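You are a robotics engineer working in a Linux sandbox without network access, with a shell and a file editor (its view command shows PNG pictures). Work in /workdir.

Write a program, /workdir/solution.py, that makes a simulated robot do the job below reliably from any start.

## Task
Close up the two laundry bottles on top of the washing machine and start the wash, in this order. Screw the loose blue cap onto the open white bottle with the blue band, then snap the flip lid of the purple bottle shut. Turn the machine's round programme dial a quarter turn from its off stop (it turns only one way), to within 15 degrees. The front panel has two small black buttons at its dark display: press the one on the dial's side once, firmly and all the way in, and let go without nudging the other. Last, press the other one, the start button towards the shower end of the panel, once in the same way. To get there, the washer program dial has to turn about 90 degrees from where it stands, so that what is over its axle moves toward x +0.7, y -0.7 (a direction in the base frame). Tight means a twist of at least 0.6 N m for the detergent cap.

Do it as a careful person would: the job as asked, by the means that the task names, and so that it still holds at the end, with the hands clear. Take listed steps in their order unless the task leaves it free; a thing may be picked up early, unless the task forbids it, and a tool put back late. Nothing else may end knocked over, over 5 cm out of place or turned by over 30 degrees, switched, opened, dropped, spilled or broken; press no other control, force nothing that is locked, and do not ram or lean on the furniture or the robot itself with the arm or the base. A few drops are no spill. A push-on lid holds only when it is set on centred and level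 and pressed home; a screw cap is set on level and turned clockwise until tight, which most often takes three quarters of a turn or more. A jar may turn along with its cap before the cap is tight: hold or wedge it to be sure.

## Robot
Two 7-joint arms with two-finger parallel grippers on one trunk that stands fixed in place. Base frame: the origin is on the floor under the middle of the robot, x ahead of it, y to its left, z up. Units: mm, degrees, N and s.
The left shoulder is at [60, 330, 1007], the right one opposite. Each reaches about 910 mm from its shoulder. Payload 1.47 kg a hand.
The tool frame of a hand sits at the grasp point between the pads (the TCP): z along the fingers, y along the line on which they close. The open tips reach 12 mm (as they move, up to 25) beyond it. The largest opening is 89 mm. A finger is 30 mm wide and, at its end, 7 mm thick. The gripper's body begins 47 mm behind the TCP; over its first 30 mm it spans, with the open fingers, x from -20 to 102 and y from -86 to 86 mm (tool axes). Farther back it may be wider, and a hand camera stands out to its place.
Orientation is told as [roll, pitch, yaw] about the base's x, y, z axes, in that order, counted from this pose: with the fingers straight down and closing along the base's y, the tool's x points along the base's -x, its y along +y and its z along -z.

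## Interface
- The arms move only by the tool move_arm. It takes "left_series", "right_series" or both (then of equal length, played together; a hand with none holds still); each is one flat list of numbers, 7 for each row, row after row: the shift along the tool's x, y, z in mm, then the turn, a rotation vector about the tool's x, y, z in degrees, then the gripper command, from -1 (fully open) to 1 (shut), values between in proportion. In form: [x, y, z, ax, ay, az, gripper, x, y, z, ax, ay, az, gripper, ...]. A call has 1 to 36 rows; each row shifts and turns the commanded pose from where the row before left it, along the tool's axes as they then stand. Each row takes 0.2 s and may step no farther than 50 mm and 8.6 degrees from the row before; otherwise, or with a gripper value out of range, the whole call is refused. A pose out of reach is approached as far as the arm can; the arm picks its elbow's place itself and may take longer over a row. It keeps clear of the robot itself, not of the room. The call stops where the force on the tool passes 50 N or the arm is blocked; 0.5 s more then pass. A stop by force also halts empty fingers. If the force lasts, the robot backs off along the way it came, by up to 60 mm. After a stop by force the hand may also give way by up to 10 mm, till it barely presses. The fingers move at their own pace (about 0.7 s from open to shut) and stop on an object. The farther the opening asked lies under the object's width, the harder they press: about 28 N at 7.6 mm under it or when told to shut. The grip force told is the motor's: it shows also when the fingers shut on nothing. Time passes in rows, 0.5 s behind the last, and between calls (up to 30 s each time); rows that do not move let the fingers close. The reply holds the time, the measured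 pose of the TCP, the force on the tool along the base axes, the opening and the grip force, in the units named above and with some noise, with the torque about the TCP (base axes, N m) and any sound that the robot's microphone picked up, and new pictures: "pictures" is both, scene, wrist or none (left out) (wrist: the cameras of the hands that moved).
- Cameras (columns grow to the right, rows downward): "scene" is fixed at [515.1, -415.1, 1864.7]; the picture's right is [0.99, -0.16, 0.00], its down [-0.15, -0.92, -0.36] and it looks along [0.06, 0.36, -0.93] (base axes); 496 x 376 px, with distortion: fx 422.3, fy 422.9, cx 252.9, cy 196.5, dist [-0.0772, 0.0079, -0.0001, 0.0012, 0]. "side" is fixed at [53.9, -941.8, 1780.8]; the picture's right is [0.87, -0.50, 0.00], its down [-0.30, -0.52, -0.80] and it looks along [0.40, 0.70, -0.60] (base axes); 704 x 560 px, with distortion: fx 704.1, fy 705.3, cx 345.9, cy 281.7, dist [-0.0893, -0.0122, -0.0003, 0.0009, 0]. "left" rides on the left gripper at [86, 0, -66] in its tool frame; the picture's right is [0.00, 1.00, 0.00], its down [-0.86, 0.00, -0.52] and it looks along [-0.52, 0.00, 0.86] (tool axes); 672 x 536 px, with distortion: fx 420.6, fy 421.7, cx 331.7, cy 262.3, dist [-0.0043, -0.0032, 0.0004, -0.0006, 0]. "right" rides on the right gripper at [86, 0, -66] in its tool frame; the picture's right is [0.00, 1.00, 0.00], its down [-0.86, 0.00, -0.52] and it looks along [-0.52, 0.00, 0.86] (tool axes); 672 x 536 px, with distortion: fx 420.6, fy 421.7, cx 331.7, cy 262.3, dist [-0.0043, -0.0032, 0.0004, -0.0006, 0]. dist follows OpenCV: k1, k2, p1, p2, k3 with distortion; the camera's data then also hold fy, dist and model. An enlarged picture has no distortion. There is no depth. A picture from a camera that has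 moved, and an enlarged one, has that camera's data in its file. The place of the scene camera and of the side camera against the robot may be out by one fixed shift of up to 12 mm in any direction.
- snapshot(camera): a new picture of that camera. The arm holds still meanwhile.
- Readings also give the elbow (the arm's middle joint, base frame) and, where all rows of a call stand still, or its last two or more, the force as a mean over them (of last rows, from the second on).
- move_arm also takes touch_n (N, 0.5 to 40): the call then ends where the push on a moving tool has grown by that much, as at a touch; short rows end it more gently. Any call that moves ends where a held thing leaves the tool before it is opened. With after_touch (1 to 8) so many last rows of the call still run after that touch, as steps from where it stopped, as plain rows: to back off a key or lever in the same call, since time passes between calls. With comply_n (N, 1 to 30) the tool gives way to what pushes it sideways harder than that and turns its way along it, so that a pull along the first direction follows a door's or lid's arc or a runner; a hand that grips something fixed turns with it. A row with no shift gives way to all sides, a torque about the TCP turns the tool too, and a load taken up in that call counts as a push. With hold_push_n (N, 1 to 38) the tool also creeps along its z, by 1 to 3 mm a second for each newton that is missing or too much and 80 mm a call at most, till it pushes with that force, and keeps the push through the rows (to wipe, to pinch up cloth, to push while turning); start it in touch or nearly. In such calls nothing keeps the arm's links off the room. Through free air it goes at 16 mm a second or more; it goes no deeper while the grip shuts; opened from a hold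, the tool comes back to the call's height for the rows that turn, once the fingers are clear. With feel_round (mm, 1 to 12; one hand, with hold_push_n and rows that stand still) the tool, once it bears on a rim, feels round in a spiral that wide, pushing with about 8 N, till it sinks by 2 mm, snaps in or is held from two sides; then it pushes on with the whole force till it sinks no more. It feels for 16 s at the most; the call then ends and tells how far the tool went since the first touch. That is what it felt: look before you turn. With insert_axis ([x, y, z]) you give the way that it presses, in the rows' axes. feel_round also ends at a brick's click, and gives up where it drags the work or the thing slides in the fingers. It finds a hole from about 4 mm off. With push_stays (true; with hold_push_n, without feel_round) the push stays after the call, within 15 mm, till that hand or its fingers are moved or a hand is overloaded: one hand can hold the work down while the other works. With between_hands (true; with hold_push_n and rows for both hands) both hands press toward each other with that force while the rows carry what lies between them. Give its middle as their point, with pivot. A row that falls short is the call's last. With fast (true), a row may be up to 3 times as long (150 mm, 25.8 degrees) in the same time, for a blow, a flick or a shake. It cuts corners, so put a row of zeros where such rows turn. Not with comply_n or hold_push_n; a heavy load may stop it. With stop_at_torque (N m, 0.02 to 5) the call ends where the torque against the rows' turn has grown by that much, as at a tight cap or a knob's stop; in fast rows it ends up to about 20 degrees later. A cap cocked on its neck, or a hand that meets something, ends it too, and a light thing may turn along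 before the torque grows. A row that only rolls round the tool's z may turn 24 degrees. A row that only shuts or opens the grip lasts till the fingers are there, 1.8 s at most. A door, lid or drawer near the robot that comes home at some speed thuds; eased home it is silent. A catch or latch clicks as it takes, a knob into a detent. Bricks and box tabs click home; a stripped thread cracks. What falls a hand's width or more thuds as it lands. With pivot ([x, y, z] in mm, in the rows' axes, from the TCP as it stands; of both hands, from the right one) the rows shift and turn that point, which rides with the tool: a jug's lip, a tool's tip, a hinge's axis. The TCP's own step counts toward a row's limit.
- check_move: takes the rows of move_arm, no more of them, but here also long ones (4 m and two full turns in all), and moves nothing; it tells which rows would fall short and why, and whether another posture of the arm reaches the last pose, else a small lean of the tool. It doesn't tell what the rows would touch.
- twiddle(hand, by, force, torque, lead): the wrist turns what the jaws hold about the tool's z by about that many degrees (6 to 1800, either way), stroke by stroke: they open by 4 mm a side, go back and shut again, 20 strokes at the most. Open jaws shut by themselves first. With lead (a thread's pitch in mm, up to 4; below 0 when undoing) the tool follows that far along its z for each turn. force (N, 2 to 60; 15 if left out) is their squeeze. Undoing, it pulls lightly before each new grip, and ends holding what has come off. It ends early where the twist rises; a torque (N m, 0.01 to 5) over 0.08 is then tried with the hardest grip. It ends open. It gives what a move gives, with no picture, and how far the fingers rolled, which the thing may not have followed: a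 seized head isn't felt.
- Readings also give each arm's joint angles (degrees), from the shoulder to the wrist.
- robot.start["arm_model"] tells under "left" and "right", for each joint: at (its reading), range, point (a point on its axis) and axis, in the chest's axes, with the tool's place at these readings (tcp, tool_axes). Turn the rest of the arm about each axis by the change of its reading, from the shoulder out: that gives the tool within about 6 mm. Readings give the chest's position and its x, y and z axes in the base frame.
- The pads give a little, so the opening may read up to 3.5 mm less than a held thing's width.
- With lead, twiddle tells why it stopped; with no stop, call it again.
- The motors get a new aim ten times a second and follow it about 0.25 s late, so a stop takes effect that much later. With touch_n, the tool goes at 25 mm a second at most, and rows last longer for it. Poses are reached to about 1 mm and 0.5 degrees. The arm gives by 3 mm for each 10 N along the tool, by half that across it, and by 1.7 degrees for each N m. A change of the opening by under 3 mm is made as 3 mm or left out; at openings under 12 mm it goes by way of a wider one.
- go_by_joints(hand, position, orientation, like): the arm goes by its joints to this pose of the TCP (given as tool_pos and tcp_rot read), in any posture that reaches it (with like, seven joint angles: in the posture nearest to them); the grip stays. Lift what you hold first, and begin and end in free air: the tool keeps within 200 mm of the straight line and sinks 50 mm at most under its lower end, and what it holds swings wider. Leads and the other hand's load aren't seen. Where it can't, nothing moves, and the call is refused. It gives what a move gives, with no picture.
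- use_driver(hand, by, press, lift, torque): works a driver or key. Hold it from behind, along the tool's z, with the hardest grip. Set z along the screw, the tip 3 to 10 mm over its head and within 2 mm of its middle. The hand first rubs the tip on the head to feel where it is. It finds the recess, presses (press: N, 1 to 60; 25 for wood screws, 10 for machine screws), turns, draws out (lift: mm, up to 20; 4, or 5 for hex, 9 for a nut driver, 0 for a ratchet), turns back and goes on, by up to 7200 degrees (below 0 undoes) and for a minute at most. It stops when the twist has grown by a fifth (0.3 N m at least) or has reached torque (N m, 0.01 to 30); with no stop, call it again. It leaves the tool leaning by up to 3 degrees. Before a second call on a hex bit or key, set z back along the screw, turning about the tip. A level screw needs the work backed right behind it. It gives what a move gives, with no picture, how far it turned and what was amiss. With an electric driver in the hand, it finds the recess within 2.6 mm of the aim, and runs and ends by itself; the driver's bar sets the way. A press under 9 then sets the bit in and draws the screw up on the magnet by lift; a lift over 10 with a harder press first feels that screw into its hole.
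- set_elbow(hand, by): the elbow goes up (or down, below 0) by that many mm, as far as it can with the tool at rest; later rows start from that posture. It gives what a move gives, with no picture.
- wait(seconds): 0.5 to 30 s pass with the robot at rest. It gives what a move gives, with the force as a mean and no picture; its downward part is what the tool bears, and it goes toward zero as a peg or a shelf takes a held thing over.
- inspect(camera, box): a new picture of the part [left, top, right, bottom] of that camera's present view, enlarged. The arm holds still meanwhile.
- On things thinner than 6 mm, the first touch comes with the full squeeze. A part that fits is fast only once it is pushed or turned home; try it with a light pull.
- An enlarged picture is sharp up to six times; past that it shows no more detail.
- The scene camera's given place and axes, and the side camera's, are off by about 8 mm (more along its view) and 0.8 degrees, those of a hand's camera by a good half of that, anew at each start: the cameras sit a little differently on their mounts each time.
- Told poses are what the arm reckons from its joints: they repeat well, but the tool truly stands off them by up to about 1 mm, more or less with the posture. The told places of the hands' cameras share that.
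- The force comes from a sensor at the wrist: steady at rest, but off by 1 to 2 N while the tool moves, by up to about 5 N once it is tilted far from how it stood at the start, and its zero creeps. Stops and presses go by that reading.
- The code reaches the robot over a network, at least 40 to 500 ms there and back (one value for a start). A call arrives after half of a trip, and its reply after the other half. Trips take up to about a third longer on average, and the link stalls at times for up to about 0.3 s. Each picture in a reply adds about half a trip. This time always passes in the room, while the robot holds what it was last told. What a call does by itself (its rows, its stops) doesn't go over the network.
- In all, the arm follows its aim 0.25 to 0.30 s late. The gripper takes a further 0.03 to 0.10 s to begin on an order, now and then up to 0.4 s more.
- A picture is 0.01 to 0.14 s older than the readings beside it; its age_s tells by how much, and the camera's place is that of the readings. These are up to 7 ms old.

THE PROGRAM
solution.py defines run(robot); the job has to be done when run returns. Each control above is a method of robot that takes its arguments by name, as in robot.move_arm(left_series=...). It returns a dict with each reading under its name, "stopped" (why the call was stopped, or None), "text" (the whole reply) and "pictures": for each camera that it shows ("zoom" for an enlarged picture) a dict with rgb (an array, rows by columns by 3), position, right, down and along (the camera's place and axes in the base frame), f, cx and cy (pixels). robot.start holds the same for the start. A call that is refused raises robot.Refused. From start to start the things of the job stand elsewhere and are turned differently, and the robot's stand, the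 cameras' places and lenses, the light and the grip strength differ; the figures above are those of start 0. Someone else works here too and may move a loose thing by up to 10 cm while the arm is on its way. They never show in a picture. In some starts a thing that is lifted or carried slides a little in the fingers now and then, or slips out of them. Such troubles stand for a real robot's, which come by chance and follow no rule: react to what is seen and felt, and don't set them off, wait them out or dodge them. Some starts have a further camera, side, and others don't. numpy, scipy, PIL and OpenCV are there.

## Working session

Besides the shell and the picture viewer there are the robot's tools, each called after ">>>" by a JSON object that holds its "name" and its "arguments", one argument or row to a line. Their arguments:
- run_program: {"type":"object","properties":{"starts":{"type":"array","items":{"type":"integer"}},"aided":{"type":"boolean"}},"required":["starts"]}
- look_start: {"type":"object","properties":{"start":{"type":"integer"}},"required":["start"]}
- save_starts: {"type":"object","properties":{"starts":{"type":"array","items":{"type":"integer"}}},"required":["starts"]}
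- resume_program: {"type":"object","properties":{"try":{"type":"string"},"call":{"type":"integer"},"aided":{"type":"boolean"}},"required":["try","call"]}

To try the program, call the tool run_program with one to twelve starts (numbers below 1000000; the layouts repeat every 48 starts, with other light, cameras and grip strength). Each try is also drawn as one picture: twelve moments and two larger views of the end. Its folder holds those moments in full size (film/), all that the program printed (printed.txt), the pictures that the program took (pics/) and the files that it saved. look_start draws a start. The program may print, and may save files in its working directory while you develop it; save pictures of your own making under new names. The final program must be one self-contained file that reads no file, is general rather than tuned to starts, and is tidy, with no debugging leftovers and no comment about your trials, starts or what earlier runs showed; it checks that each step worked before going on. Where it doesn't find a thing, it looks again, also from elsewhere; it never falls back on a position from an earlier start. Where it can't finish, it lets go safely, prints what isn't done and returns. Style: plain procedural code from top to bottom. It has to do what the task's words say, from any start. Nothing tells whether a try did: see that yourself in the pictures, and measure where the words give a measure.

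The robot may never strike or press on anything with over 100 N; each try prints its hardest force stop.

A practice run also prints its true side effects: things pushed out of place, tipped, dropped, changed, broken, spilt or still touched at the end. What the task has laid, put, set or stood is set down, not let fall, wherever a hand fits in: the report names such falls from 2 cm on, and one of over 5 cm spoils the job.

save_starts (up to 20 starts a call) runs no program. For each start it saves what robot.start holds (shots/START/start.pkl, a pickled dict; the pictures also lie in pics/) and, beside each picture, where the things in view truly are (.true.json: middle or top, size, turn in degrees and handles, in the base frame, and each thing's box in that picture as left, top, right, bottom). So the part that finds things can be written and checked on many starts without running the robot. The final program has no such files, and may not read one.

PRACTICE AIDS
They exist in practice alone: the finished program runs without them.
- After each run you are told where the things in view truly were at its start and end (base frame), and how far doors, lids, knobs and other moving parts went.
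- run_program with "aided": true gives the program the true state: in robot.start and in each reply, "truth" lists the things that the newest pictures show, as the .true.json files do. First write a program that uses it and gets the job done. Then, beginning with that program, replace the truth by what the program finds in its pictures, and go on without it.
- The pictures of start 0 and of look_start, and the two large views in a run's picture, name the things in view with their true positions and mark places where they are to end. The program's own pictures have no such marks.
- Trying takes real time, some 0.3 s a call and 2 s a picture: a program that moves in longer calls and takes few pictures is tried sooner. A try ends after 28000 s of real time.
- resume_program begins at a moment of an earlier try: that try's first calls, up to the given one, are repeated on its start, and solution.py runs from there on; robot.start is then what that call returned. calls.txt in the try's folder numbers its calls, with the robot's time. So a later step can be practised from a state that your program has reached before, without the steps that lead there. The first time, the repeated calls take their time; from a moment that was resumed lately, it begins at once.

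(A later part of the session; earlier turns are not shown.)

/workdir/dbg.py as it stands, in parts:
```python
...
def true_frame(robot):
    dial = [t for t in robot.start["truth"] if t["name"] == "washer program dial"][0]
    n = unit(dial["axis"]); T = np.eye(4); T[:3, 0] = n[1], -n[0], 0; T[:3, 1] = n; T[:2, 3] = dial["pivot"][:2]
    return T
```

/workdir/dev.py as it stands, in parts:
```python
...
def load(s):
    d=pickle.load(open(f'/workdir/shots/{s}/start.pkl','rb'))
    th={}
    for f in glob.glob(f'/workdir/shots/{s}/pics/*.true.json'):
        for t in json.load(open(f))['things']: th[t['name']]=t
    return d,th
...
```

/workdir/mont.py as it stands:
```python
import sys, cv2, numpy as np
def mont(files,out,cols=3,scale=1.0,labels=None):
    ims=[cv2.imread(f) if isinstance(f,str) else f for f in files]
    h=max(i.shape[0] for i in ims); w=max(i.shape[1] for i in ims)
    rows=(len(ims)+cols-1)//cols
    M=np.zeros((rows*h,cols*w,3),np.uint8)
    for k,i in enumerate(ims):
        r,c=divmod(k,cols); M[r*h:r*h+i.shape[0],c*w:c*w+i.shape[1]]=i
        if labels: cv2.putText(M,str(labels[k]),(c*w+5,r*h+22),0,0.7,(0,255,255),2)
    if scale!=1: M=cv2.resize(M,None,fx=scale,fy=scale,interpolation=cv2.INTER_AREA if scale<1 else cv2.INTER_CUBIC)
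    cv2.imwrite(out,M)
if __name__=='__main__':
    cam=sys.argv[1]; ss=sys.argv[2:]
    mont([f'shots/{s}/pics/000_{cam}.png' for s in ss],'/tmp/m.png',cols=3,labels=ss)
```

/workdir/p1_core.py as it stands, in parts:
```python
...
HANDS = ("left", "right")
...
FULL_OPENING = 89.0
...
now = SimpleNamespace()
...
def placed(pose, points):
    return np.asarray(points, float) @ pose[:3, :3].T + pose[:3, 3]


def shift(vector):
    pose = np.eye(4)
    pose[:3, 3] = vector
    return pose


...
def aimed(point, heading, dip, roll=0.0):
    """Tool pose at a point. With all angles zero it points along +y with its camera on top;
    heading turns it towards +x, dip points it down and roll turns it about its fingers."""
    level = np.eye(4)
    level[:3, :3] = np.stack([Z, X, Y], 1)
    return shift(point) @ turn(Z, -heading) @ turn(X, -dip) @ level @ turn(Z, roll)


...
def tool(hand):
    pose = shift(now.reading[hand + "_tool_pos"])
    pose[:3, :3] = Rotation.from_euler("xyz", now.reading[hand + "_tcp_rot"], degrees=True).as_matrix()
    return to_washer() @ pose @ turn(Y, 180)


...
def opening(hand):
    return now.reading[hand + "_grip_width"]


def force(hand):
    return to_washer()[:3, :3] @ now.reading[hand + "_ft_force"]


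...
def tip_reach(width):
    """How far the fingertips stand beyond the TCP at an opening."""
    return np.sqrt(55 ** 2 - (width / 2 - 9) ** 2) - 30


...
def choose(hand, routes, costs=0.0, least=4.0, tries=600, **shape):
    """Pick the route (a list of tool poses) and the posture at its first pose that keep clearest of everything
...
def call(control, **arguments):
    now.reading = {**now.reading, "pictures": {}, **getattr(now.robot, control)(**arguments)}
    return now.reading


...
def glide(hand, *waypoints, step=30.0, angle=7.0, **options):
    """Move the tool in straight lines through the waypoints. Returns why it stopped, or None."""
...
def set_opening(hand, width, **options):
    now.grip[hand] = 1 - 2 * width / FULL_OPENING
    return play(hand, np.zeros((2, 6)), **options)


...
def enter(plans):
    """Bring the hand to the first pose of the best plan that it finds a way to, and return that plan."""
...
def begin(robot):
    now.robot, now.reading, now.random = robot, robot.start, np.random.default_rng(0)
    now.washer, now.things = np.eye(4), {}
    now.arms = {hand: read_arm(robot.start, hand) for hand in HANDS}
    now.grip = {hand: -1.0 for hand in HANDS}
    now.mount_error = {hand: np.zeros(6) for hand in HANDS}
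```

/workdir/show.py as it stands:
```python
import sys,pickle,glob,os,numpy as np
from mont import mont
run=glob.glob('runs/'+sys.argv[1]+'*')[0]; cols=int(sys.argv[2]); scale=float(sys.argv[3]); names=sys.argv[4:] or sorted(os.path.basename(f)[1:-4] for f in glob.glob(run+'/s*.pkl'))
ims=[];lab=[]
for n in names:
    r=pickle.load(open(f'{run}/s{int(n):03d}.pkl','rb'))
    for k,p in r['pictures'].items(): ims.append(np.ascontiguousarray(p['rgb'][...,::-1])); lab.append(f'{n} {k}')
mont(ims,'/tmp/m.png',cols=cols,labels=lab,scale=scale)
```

```bash
cd /workdir && python - <<'EOF'
import re
for l in open('runs/013_start14/printed.txt'):
    l=l.rstrip()
    if l.startswith("{'"):
        print('     ',[(a[-12:],b) for a,b in re.findall(r"'([a-z ]+)': \(\[[^\]]*\], \{'now': ([-\d.]+)",l) if float(b)!=0], l[l.rfind('}')+1:])
    elif re.match(r'#\d+ t[\d.]+ snapshot',l): pass
    else: print(l.replace('move_arm ','').replace('stopped in row','row').replace('stops so far: 1','')[:230])
EOF
ls runs/013*/s*.pkl | sed 's/.*\/s0*//; s/.pkl//' | tr '\n' ' '
```

```text
      [('ash flip lid', '120.0')] 
#1 t1.7 {} l p[-191.1   94.1 1228.7] F[0. 0. 0.] T[-0.01, 0.01, 0.0] w0.0 g23
8 8.342811015093517 [ 24.4  17.9  10.5  92.   80.5   4.2 -85.4]
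      [('ash flip lid', '120.0')] 
#14 t22.7 {'touch_n': 4} l p[  81.   162.6 1119.2] F[-0.2 -0.1  0.2] T[0.04, 0.01, 0.01] w0.0 g22
#15 t23.8 {} l p[  80.8  162.4 1116.1] F[-0.1 -0.2  0.2] T[0.04, 0.02, 0.02] w0.0 g23
      [('ash flip lid', '5.9')]  [ 0.9  0.1 -0.3]
#16 t24.9 {} l p[  81.   162.  1114.3] F[-0.4 -0.1  3.3] T[0.04, -0.03, 0.01] w0.0 g23
      [('ash flip lid', '5.7')]  [ 0.9  0.1 -0.3]
#17 t26.1 {} l p[  80.9  161.9 1114. ] F[-0.6 -0.1  6.4] T[0.03, -0.08, 0.02] w0.0 g22
      [('ash flip lid', '5.4')]  [ 0.9  0.1 -0.3]
#18 t27.2 {} l p[  80.8  161.9 1113.8] F[-0.6 -0.1  8.6] T[0.03, -0.11, 0.02] w0.0 g22
      [('ash flip lid', '5.2')]  [ 0.9  0.1 -0.3]
#19 t28.3 {} l p[  80.5  162.  1113.4] F[-1.2 -0.6 11.6] T[0.03, -0.17, 0.01] w0.0 g22
      [('ash flip lid', '5.0')]  [ 0.9  0.1 -0.3]
#20 t29.5 {} l p[  80.3  161.9 1113.1] F[-1.8 -0.7 15.3] T[0.02, -0.23, 0.02] w0.0 g22
      [('ash flip lid', '4.7')]  [ 0.9  0.1 -0.3]
#21 t30.6 {} l p[  80.3  161.9 1112.9] F[-2.7 -0.6 18.3] T[0.03, -0.27, 0.01] w0.0 g22
      [('ash flip lid', '4.5')]  [ 0.9  0.1 -0.3]
#22 t31.7 {} l p[  80.1  161.6 1112.9] F[-4.  -0.8 22.1] T[0.04, -0.29, 0.05] w0.0 g22
      [('ash flip lid', '4.2')]  [ 0.9  0.1 -0.3]
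#23 t32.9 {} l p[  80.   161.5 1112.6] F[-4.5 -0.6 25.6] T[0.04, -0.33, 0.04] w0.0 g22
      [('ash flip lid', '3.9')]  [ 0.9  0.1 -0.3]
#24 t34.0 {} l p[  80.1  161.4 1112.4] F[-5.  -0.9 28.7] T[0.04, -0.4, 0.04] w0.0 g22
      [('ash flip lid', '3.7')]  [ 0.9  0.1 -0.3]
#25 t35.2 {} l p[  79.8  161.1 1110.7] F[-4.1 -1.1 31.7] T[0.06, -0.48, -0.02] w0.0 g21  heard: click
      []  [ 1.   0.1 -0.3]
#26 t36.8 {} l p[  80.1  160.7 1111. ] F[-0.8 -0.4  1.8] T[0.04, 0.06, 0.05] w0.0 g22 STOP row 2 (left hand): the arm was blocked; the commanded pose is now the measured one 
      []  [ 1.   0.1 -0.3]
#27 t38.0 {} l p[  80.3  160.9 1110.7] F[ 0.2 -0.9  5.7] T[0.02, -0.08, 0.02] w0.0 g22  
      []  [ 1.   0.1 -0.3]
#28 t39.1 {} l p[  80.1  160.7 1110.6] F[-0.6 -1.2  9.9] T[0.03, -0.13, 0.01] w0.0 g22  
      []  [ 1.   0.1 -0.3]
dict_keys(['stopped', 'text', 'time', 'left_tool_pos', 'left_tcp_rot', 'left_ft_force', 'left_ft_torque', 'left_grip_width', 'left_gripper_force', 'left_joint angles', 'left_elbow', 'right_tool_pos', 'right_tcp_rot', 'right_ft_for
#29 t40.5 {} l p[  81.4  161.4 1161.7] F[-0.4 -0.2  0.1] T[0.04, -0.01, 0.02] w0.0 g22  
#30 t42.1 {} l p[  -4.5  153.9 1187.9] F[ 0.  -0.3  0.1] T[0.04, -0.01, 0.03] w0.0 g23  
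      [] 
#32 t43.7 {} r p[-107.1 -216.9 1229.9] F[ 0.2 -0.4  0.3] T[0.05, 0.02, 0.0] w66.1 g0  
1 9.468093727953374 [-52.9  76.   20.1 138.1 -81.5 -72.2 -79.1]
#54 t71.0 {'touch_n': 5} r p[ -0.5 -34.  783.2] F[-0.1 -0.1  1.2] T[-0.18, 0.03, -0.03] w66.1 g0  
#56 t72.9 {} r p[ -0.1 -33.9 783.9] F[ 1.6 -1.1  2.5] T[-0.05, -0.13, -0.25] w51.2 g28  
#57 t74.4 {} r p[  0.1 -33.9 784.1] F[0.3 2.1 3.6] T[0.17, -0.13, -0.75] w51.2 g28  
([0.0, -17.0, 783.0], {'now': 15.2})
#59 t76.2 {} r p[  0.4 -34.1 784.3] F[0.6 6.5 5.5] T[0.11, -0.12, -0.89] w51.2 g28  
([0.0, -17.0, 783.0], {'now': 29.8})
#61 t78.1 {} r p[  0.7 -34.4 784.4] F[5.9 5.5 7.9] T[-0.06, 0.11, 0.88] w51.2 g28  
([0.0, -17.0, 783.0], {'now': 45.0})
#63 t79.9 {} r p[  0.9 -34.7 784.1] F[7.  6.7 9.2] T[0.25, 0.01, 0.72] w51.2 g28  heard: click | 
([0.0, -17.0, 783.0], {'now': 60.1})
#65 t81.7 {} r p[  1.3 -35.4 783.7] F[ 6.   7.6 10.9] T[0.01, 0.16, -0.04] w51.2 g28  
([0.0, -17.0, 783.0], {'now': 74.7})
#67 t83.5 {} r p[  1.2 -36.4 783.4] F[10.3  6.2 10.6] T[0.56, 0.01, 0.37] w51.2 g28  
([0.0, -17.0, 783.0], {'now': 90.0})
#69 t85.6 {} r p[  1.1 -36.7 783.3] F[0.2 0.4 1.5] T[-0.24, 0.03, 0.0] w66.1 g0  
#70 t86.8 {} r p[ -3.8 -97.2 778.3] F[-0.1  0.3  1.6] T[-0.25, 0.03, -0.06] w66.1 g0  
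      [('program dial', '90.1')] 
#72 t88.8 {} r p[ -4.2 -97.2 778. ] F[0.1 0.1 1.6] T[-0.25, 0.03, -0.01] w0.0 g16  
10 27.566235904134373 [-66.9  61.   35.8 144.4 -44.8 -48.4  51. ]
#79 t99.3 {'touch_n': 5} r p[140.1 -37.4 761.9] F[ 0.1 -0.3  0.3] T[-0.06, 0.03, -0.01] w0.0 g16  
#80 t100.3 {} r p[139.9 -37.6 761.8] F[ 0.1 -0.4  0.6] T[-0.08, 0.04, -0.01] w0.0 g16  
#81 t101.2 {} r p[140.1 -36.1 761.7] F[-0.1 -0.4  0.5] T[-0.07, 0.03, -0.02] w0.0 g15  
      [('program dial', '90.1')] 
#83 t102.5 {} r p[139.7 -35.1 762. ] F[ 0.2 -0.1  0.7] T[-0.11, 0.06, 0.0] w0.0 g16  
#84 t103.4 {} r p[140.1 -33.8 761.6] F[-0.1 -0.6  0.7] T[-0.08, 0.04, -0.02] w0.0 g16  
      [('program dial', '90.1')] 
#86 t104.7 {} r p[139.7 -33.  761.7] F[ 0.4 -0.4  0.5] T[-0.08, 0.05, 0.02] w0.0 g16  
#87 t105.6 {} r p[139.9 -31.3 761.6] F[ 0.  -0.3  0.5] T[-0.08, 0.04, -0.02] w0.0 g16  
      [('program dial', '90.1')] 
#89 t106.8 {} r p[139.8 -30.9 761.8] F[ 0.4 -0.3  0.4] T[-0.08, 0.05, 0.02] w0.0 g16  
#90 t107.8 {} r p[140.4 -30.  761.6] F[ 0.3 -1.7  0.3] T[-0.05, 0.05, 0.04] w0.0 g16  
      [('program dial', '90.1'), ('ature button', '0.7')] 
#92 t109.1 {} r p[140.4 -29.1 761.5] F[-0.6 -1.3  0.4] T[-0.11, 0.05, 0.02] w0.0 g16  heard: click | 
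#93 t110.1 {} r p[140.6 -28.7 761.5] F[ 0.8 -1.9  0.2] T[-0.06, 0.04, -0.01] w0.0 g16  
      [('program dial', '90.1'), ('ature button', '1.8')] 
#95 t111.3 {} r p[140.7 -27.7 761.7] F[ 0.3 -4.5  1. ] T[-0.08, 0.04, 0.05] w0.0 g16  
#96 t112.2 {} r p[140.7 -27.7 761.7] F[-0.1 -6.2  1.6] T[-0.08, 0.05, 0.05] w0.0 g16  
      [('program dial', '90.1'), ('ature button', '2.6')] 
#98 t113.5 {} r p[140.8 -27.6 761.7] F[ -1.  -10.2   3.3] T[-0.12, 0.06, 0.13] w0.0 g16  
#99 t114.4 {} r p[140.7 -27.6 761.7] F[ -2.3 -13.6   3.8] T[-0.06, 0.06, 0.16] w0.0 g16  
      [('program dial', '90.1'), ('ature button', '2.7')] 
#101 t115.7 {} r p[140.7 -27.6 761.7] F[ -2.3 -16.7   4.6] T[-0.04, 0.05, 0.15] w0.0 g16  
#102 t116.6 {} r p[140.7 -27.6 761.7] F[ -3.2 -21.3   6.3] T[-0.06, 0.08, 0.23] w0.0 g16  
      [('program dial', '90.1'), ('ature button', '2.8')] 
#104 t117.8 {} r p[140.7 -27.4 761.7] F[ -3.9 -25.7   7.6] T[-0.05, 0.12, 0.31] w0.0 g16  
#105 t118.7 {} r p[140.7 -27.4 761.7] F[ -5.4 -28.7   8.3] T[-0.02, 0.09, 0.33] w0.0 g16  
      [('program dial', '90.1'), ('ature button', '2.8')] 
#107 t120.0 {} r p[140.8 -27.4 761.7] F[ -6.3 -33.6  10. ] T[-0.04, 0.12, 0.42] w0.0 g16  
#108 t121.5 {} r p[ 139.2 -106.6  761.6] F[ 0.4 -0.6  0.7] T[-0.09, 0.08, 0.05] w0.0 g16  
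#110 t123.7 {} r p[ 247.  -122.5  757.6] F[ 0.2 -0.4  0.7] T[-0.13, 0.07, 0.01] w0.0 g16  
13 30.028995608753235 [-62.9  73.2  36.4 127.4 -40.  -58.2  52.5]
#112 t128.1 {'touch_n': 5} r p[245.7 -38.4 757.1] F[0.4 0.1 0.5] T[-0.13, 0.07, -0.01] w0.0 g16  
#113 t129.1 {} r p[245.2 -38.  757.1] F[ 0.3 -0.1  0.5] T[-0.11, 0.06, 0.0] w0.0 g16  
#114 t130.0 {} r p[245.7 -36.4 757. ] F[ 0.4 -0.4  0.1] T[-0.05, 0.04, 0.03] w0.0 g16  
      [('program dial', '90.1')] 
#116 t131.2 {} r p[245.2 -35.6 756.9] F[ 0.6 -0.4  0.3] T[-0.07, 0.06, 0.06] w0.0 g16  
#117 t132.1 {} r p[245.7 -34.3 757. ] F[ 0.4 -0.4  0.1] T[-0.05, 0.04, 0.03] w0.0 g16  
      [('program dial', '90.1')] 
#119 t133.3 {} r p[245.6 -34.4 756.9] F[ 0.6 -0.4  0.2] T[-0.06, 0.04, 0.05] w0.0 g16  
#120 t134.3 {} r p[245.4 -33.2 756.9] F[ 0.6 -0.4  0.2] T[-0.06, 0.05, 0.05] w0.0 g16  
      [('program dial', '90.1')] 
#122 t135.5 {} r p[245.6 -32.2 757.1] F[0.1 0.1 0.3] T[-0.1, 0.04, -0.04] w0.0 g16  
#123 t136.4 {} r p[245.6 -32.  757. ] F[ 1.1 -1.3 -0.2] T[-0.05, 0.02, -0.02] w0.0 g16  
      [('program dial', '90.1')] 
#125 t137.6 {} r p[245.4 -29.8 756.9] F[ 0.6 -2.5  0. ] T[-0.06, 0.02, -0.02] w0.0 g16  heard: click | 
#126 t138.7 {} r p[245.4 -29.8 756.9] F[ 0.8 -2.6  0.1] T[-0.09, 0.05, 0.01] w0.0 g16  
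      [('program dial', '90.1'), ('start button', '1.4')] 
#128 t139.9 {} r p[245.4 -28.8 757.1] F[ 0.3 -3.8  0. ] T[-0.04, 0.01, 0.01] w0.0 g16  
#129 t140.9 {} r p[245.4 -28.8 757.1] F[-0.5 -5.9  0.7] T[-0.04, 0.02, 0.01] w0.0 g16  
      [('program dial', '90.1'), ('start button', '2.4')] 
#131 t142.1 {} r p[245.3 -28.8 757.1] F[ -2.  -10.5   2. ] T[-0.01, 0.04, 0.08] w0.0 g16  
#132 t143.1 {} r p[245.4 -28.7 757.1] F[ -3.3 -14.6   2.9] T[0.01, 0.04, 0.11] w0.0 g16  
      [('program dial', '90.1'), ('start button', '2.5')] 
#134 t144.3 {} r p[245.3 -28.6 757.1] F[ -4.6 -18.7   3.9] T[0.05, 0.02, 0.15] w0.0 g16  
#135 t145.2 {} r p[245.3 -28.6 757.1] F[ -4.7 -20.6   4.6] T[0.03, 0.06, 0.15] w0.0 g16  
      [('program dial', '90.1'), ('start button', '2.5')] 
#137 t146.4 {} r p[245.3 -28.6 757.1] F[ -6.2 -24.7   5.3] T[0.09, 0.02, 0.16] w0.0 g16  
#138 t147.4 {} r p[245.2 -28.6 757.1] F[ -8.  -29.1   6.4] T[0.12, 0.01, 0.17] w0.0 g16  
      [('program dial', '90.1'), ('start button', '2.6')] 
#140 t148.6 {} r p[245.2 -28.6 757. ] F[ -9.3 -33.4   7.7] T[0.12, 0.02, 0.23] w0.0 g15  
#141 t150.1 {} r p[ 245.8 -106.2  758.2] F[ 0.4 -0.6 -0.2] T[-0.01, 0.01, 0.05] w0.0 g16  
13 31 53 55 58 60 62 64 66 68 71 78 82 85 88 91 94 97 100 103 106 109 111 115 118 121 124 127 130 133 136 139 142 
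```

```bash
cd /workdir && python show.py 013 4 0.66 31 53 55 68 71 78 106 109 111 139 142
```

```text
(no output)
```

View /tmp/m.png

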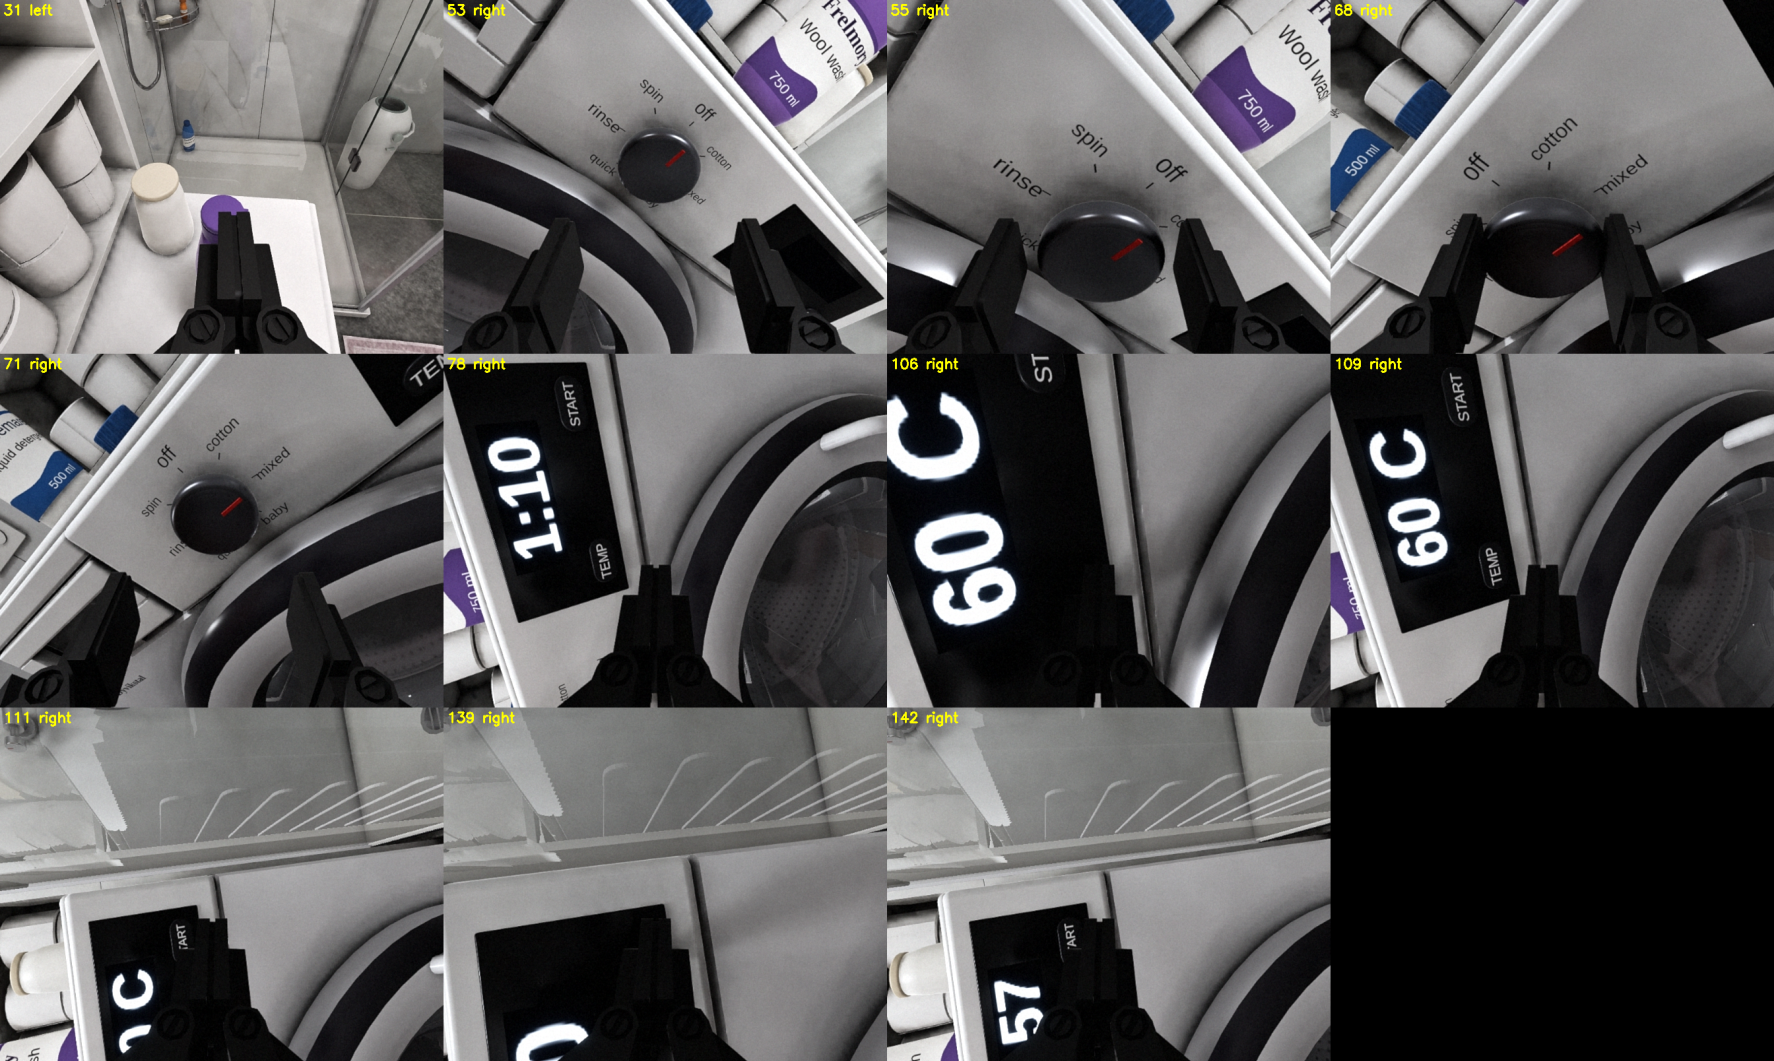

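```bash
cd /workdir && grep -n "" runs/013_start14/calls.txt | sed -n '70,75p' | cut -c1-150; cat >> dbg.py <<'EOF'
def resume(robot, s):
    d = _pk.load(open("/workdir/shots/%d/start.pkl" % s, "rb")); here = robot.start
    robot.start = d; begin(robot); now.reading = {**d, **here}
    now.grip = {h: 1 - 2 * opening(h) / FULL_OPENING for h in HANDS}
    import json, glob
    things = [t for f in glob.glob("/workdir/shots/%d/pics/*.true.json" % s) for t in json.load(open(f))["things"]]
    now.washer = true_frame(SimpleNamespace(start={"truth": things}))
EOF
cat > e6.py <<'EOF'
def backed(pose, distance): return pose @ shift((0, 0, -distance))
def corner_at(point, heading, dip, roll, push):
    pose = aimed((0, 0, 0), heading, dip, roll)
    corners = placed(pose, [(x, y, tip_reach(0)) for x in (-15, 15) for y in (-7, 7)])
    depth = corners @ push
    return shift(point - corners[depth > depth.max() - 1].mean(0)) @ pose
def run(robot):
    resume(robot, 14)
    now.things = {"purple": np.array([93, 165, 1083.])}
    set_opening("right", 0)
    for u, z, h, dip, r in ((248,758,35,15,90),(248,762,35,15,90),(248,754,35,15,90),(240,758,35,15,90),(256,758,35,15,90),(248,758,35,30,90),(248,758,45,30,45),(248,758,20,0,90),(248,758,0,0,90),(248,758,0,25,0),(248,758,25,25,0),(135,758,35,15,90),(135,758,0,0,90),(135,758,0,25,0)):
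        routes = [[shift((0, -d, 0)) @ corner_at((u, -2.5, z), h, dip, r, Y) for d in (50, 8, 0)]]
        P = choose("right", routes, touch=("washer",), tries=200)
        if not P: print("no plan", u, z, h, dip, r); continue
        p = enter(P)
        glide("right", p.route[1])
        out = []
        for d in (12, 4, 6):
            glide("right", shift((0, d, 0)) @ tool("right"), step=1.5); call("inspect", camera="right", box=[0, 0, 671, 535])
            out.append((round(force("right")[1], 1), round((tool("right") @ np.linalg.inv(p.route[2]))[1, 3], 1), [t["now"] for t in now.reading["truth"] if "button" in t["name"]]))
        print("RESULT", u, z, h, dip, r, out)
        glide("right", p.route[0])
EOF
cat p1_core.py p2a_cam.py dbg.py e6.py > solution.py
```

```text
70:70 86.8 s move_arm
71:71 87.0 s snapshot
72:72 88.8 s move_arm
73:73 90.5 s go_by_joints
74:74 91.6 s go_by_joints
75:75 92.7 s go_by_joints
```

>>> {"name": "resume_program", "arguments": {
  "try": "013_start14",
  "call": 72,
  "aided": true
}}

```text
start 14: the program ran to its end; ended at 278 s after 160 calls; force stops 0; side effects: none; picture: runs/014_start14/film.png
truly, at the start (base frame, mm): detergent bottle middle [504.0, 40.0, 945.0], turned 19.0 degrees; wool wash flip lid middle [737.0, -97.0, 1098.0], turned to 120.0 degrees (shut 0.0, open 150.0); washer program dial middle [519.0, -184.0, 783.0], turned to 0.0 degrees (shut 0.0, open 310.0); washer temperature button middle [625.0, -269.0, 758.0], slid to -0.0 (shut 0.0, open 3.0); washer start button middle [705.0, -348.0, 758.0], slid to -0.0 (shut 0.0, open 3.0); toilet roll middle [750.0, 212.0, 1172.0], turned -72.0 degrees; detergent cap middle [566.0, -71.0, 861.0], turned -135.0 degrees; toilet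 roll middle [757.0, 205.0, 1027.0], turned -41.0 degrees; wool wash middle [714.0, -120.0, 966.0], turned -45.0 degrees; toilet roll middle [854.0, 117.0, 1172.0], turned -25.0 degrees; left tall cabinet door middle [667.0, 184.0, 1586.0], turned to 0.0 degrees (shut 0.0, open 105.0); toilet roll middle [844.0, 128.0, 1027.0], turned 53.0 degrees
truly, at the end (base frame, mm): detergent bottle middle [504.0, 40.0, 945.0], turned 19.0 degrees; wool wash flip lid middle [714.0, -120.0, 1087.0], turned to -0.0 degrees (shut 0.0, open 150.0); washer program dial middle [519.0, -184.0, 783.0], turned to 90.1 degrees (shut 0.0, open 310.0); washer temperature button middle [625.0, -269.0, 758.0], slid to -0.0 (shut 0.0, open 3.0); washer start button middle [705.0, -348.0, 758.0], slid to -0.0 (shut 0.0, open 3.0); wool wash middle [714.0, -120.0, 967.0], turned -45.0 degrees; detergent cap middle [566.0, -71.0, 861.0], turned -135.0 degrees; toilet roll middle [854.0, 117.0, 1172.0], turned -25.0 degrees; toilet roll middle [750.0, 212.0, 1172.0], turned -72.0 degrees; washer door middle [527.0, -177.0, 495.0], turned to 0.0 degrees (shut 0.0, open 125.0); jar lid middle [866.0, -124.0, 991.0], turned -135.0 degrees; toilet roll middle [844.0, 128.0, 1027.0], turned 53.0 degrees; toilet roll middle [757.0, 205.0, 1027.0], turned -41.0 degrees; toilet roll middle [921.0, 42.0, 1027.0], turned 147.0 degrees; scent bead jar middle [866.0, -124.0, 917.0], turned -135.0 degrees; toilet roll middle [839.0, 126.0, 929.0], turned 6.0 degrees
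truly, parts that move: wool wash flip lid turns from 0 (shut) to 150 (open) degrees: 120 at the start, -0 to 120 on the way, -0 at the end; washer program dial turns from 0 (shut) to 310 (open) degrees: 0 at the start, 0 to 90.1 on the way, 90.1 at the end; washer temperature button slides from 0 (shut) to 3 (open) mm: -0 at the start, -0 to 3 on the way, -0 at the end; washer start button slides from 0 (shut) to 3 (open) mm: -0 at the start, -0 to 2.9 on the way, -0 at the end; left tall cabinet door turns from 0 (shut) to 105 (open) degrees: 0 at the start, 0 to 0 on the way, 0 at the end; washer door turns from 0 (shut) to 125 (open) degrees: 0 at the start, 0 to 0 on the way, 0 at the end; detergent drawer slides from 0 (shut) to 170 (open) mm: 0 at the start, 0 to 0 on the way, 0 at the end
.float64(-12.9), np.float64(5.3), [2.7, -0.0]), (np.float64(-26.4), np.float64(5.9), [2.8, -0.0])]
#135 t247.7 move_arm {} r p[132.7 -70.6 757.5] F[ 0.8 -0.6  0.4] T[-0.08, 0.08, 0.1] w0.0 g16  stops so far: 1
#144 t258.2 move_arm {} r p[135.3 -35.3 757.4] F[1.1 0.2 1.4] T[-0.23, 0.02, 0.12] w0.0 g16  stops so far: 1
#145 t260.5 move_arm {} r p[134.7 -24.4 757.8] F[-0.4 -3.7  1.7] T[-0.19, 0.01, 0.06] w0.0 g22  heard: click | stops so far: 1
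#146 t260.5 inspect {'camera': 'right', 'box': [0, 0, 671, 535]}  0.99 times; it has an f, cx and cy of its own
#147 t262.1 move_arm {} r p[134.7 -24.4 757.8] F[ -2.1 -10.6   3.2] T[-0.13, 0.01, 0.11] w0.0 g22  stops so far: 1
#148 t262.1 inspect {'camera': 'right', 'box': [0, 0, 671, 535]}  0.99 times; it has an f, cx and cy of its own
#149 t264.0 move_arm {} r p[134.6 -24.3 757.7] F[ -6.1 -25.3   6.9] T[-0.1, 0.01, 0.14] w0.0 g22  stops so far: 1
#150 t264.0 inspect {'camera': 'right', 'box': [0, 0, 671, 535]}  0.99 times; it has an f, cx and cy of its own
RESULT 135 758 0 0 90 [(np.float64(-3.7), np.float64(5.0), [2.9, -0.0]), (np.float64(-10.6), np.float64(5.0), [2.9, -0.0]), (np.float64(-25.3), np.float64(7.7), [3.0, -0.0])]
#151 t265.4 move_arm {} r p[134.8 -65.5 759.1] F[ 1.1 -0.1  1. ] T[-0.17, 0.03, 0.12] w0.0 g16  stops so far: 1
#152 t269.1 move_arm {} r p[135.6 -81.3 754.8] F[ 0.6 -0.2  0.9] T[-0.11, 0.06, 0.07] w0.0 g16  stops so far: 1
#153 t270.2 move_arm {} r p[135.2 -38.2 754.1] F[ 0.8 -0.3  0.9] T[-0.12, 0.05, 0.08] w0.0 g16  stops so far: 1
#154 t272.7 move_arm {} r p[135.3 -28.2 754.6] F[-0.1 -6.2  1.7] T[-0.02, 0.06, 0.11] w0.0 g22  heard: click | stops so far: 1
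#155 t272.7 inspect {'camera': 'right', 'box': [0, 0, 671, 535]}  0.99 times; it has an f, cx and cy of its own
#156 t274.3 move_arm {} r p[135.3 -28.1 754.6] F[ -2.5 -15.3   4.4] T[0.06, 0.02, 0.18] w0.0 g22  stops so far: 1
#157 t274.3 inspect {'camera': 'right', 'box': [0, 0, 671, 535]}  0.99 times; it has an f, cx and cy of its own
#158 t276.1 move_arm {} r p[135.3 -28.1 754.5] F[ -4.4 -26.7   7.3] T[0.21, 0.04, 0.27] w0.0 g22  stops so far: 1
#159 t276.1 inspect {'camera': 'right', 'box': [0, 0, 671, 535]}  0.99 times; it has an f, cx and cy of its own
RESULT 135 758 0 25 0 [(np.float64(-6.2), np.float64(4.6), [2.9, -0.0]), (np.float64(-15.3), np.float64(6.0), [2.9, -0.0]), (np.float64(-26.7), np.float64(7.6), [3.0, -0.0])]
#160 t277.6 move_arm {} r p[135.6 -69.  754.4] F[ 1.3 -0.4  1.1] T[-0.15, 0.09, 0.13] w0.0 g16  stops so far: 1
```

```bash
cd /workdir && grep -E "RESULT|no plan" runs/014*/printed.txt | sed 's/np.float64//g'; grep -c "heard" runs/014*/printed.txt; python - <<'EOF'
import pickle,glob
r=pickle.load(open(sorted(glob.glob('runs/014*/s*.pkl'))[0],'rb')); print([k for k in r if not k.startswith(('left','right'))], r.get('heard'))
EOF
```

```text
RESULT 248 758 35 15 90 [((-3.3), (3.4), [-0.0, 2.2]), ((-11.3), (4.1), [-0.0, 2.4]), ((-23.2), (4.7), [-0.0, 2.5])]
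RESULT 248 762 35 15 90 [((-2.5), (2.2), [-0.0, 1.2]), ((-10.1), (3.1), [-0.0, 2.4]), ((-20.9), (4.1), [-0.0, 2.5])]
RESULT 248 754 35 15 90 [((-3.6), (2.0), [-0.0, 2.3]), ((-11.3), (3.0), [-0.0, 2.4]), ((-23.1), (3.5), [-0.0, 2.5])]
RESULT 240 758 35 15 90 [((-2.7), (4.7), [-0.0, 1.4]), ((-9.1), (5.8), [-0.0, 2.4]), ((-20.4), (6.4), [-0.0, 2.5])]
RESULT 256 758 35 15 90 [((-3.8), (-0.4), [-0.0, 2.4]), ((-11.8), (0.2), [-0.0, 2.4]), ((-23.3), (1.6), [-0.0, 2.5])]
RESULT 248 758 35 30 90 [((-3.1), (1.9), [-0.0, 1.3]), ((-8.4), (2.7), [-0.0, 2.4]), ((-19.2), (1.1), [-0.0, 2.4])]
RESULT 248 758 45 30 45 [((-2.8), (1.2), [-0.0, 1.2]), ((-9.5), (1.9), [-0.0, 2.4]), ((-19.1), (-1.2), [-0.0, 2.4])]
RESULT 248 758 20 0 90 [((-3.4), (-1.1), [-0.0, 2.7]), ((-11.3), (0.4), [-0.0, 2.9]), ((-22.8), (1.3), [-0.0, 2.9])]
no plan 248 758 0 0 90
RESULT 248 758 0 25 0 [((-4.3), (0.4), [-0.0, 2.8]), ((-14.5), (1.3), [-0.0, 2.9]), ((-26.4), (0.9), [-0.0, 2.9])]
RESULT 248 758 25 25 0 [((-3.0), (4.8), [-0.0, 1.8]), ((-9.2), (5.7), [-0.0, 2.4]), ((-21.1), (8.7), [-0.0, 2.5])]
RESULT 135 758 35 15 90 [((-2.7), (5.4), [2.6, -0.0]), ((-12.9), (5.3), [2.7, -0.0]), ((-26.4), (5.9), [2.8, -0.0])]
RESULT 135 758 0 0 90 [((-3.7), (5.0), [2.9, -0.0]), ((-10.6), (5.0), [2.9, -0.0]), ((-25.3), (7.7), [3.0, -0.0])]
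RESULT 135 758 0 25 0 [((-6.2), (4.6), [2.9, -0.0]), ((-15.3), (6.0), [2.9, -0.0]), ((-26.7), (7.6), [3.0, -0.0])]
13
['stopped', 'text', 'time', 'chest position', 'chest axes', 'pictures', 'arm_model', 'stops so far', 'truth', 'heard', '0.99 times; it has an f, cx and cy of its own', 'washer', 'things', 'mount'] click
```

```bash
cd /workdir && python -c "
from mont import mont
ss=[1,5,8,13,21,22,27,31,34,40,45,47]
import cv2
ims=[];lab=[]
for s in ss:
    ims+=[cv2.imread(f'shots/{s}/pics/000_scene.png')]+[cv2.resize(cv2.imread(f'shots/{s}/pics/000_{c}.png'),(471,376),interpolation=cv2.INTER_AREA) for c in('left','right')]; lab+=[s,'L','R']
mont(ims,'/tmp/m.png',cols=6,labels=lab,scale=0.62)"
```

```text
(no output)
```

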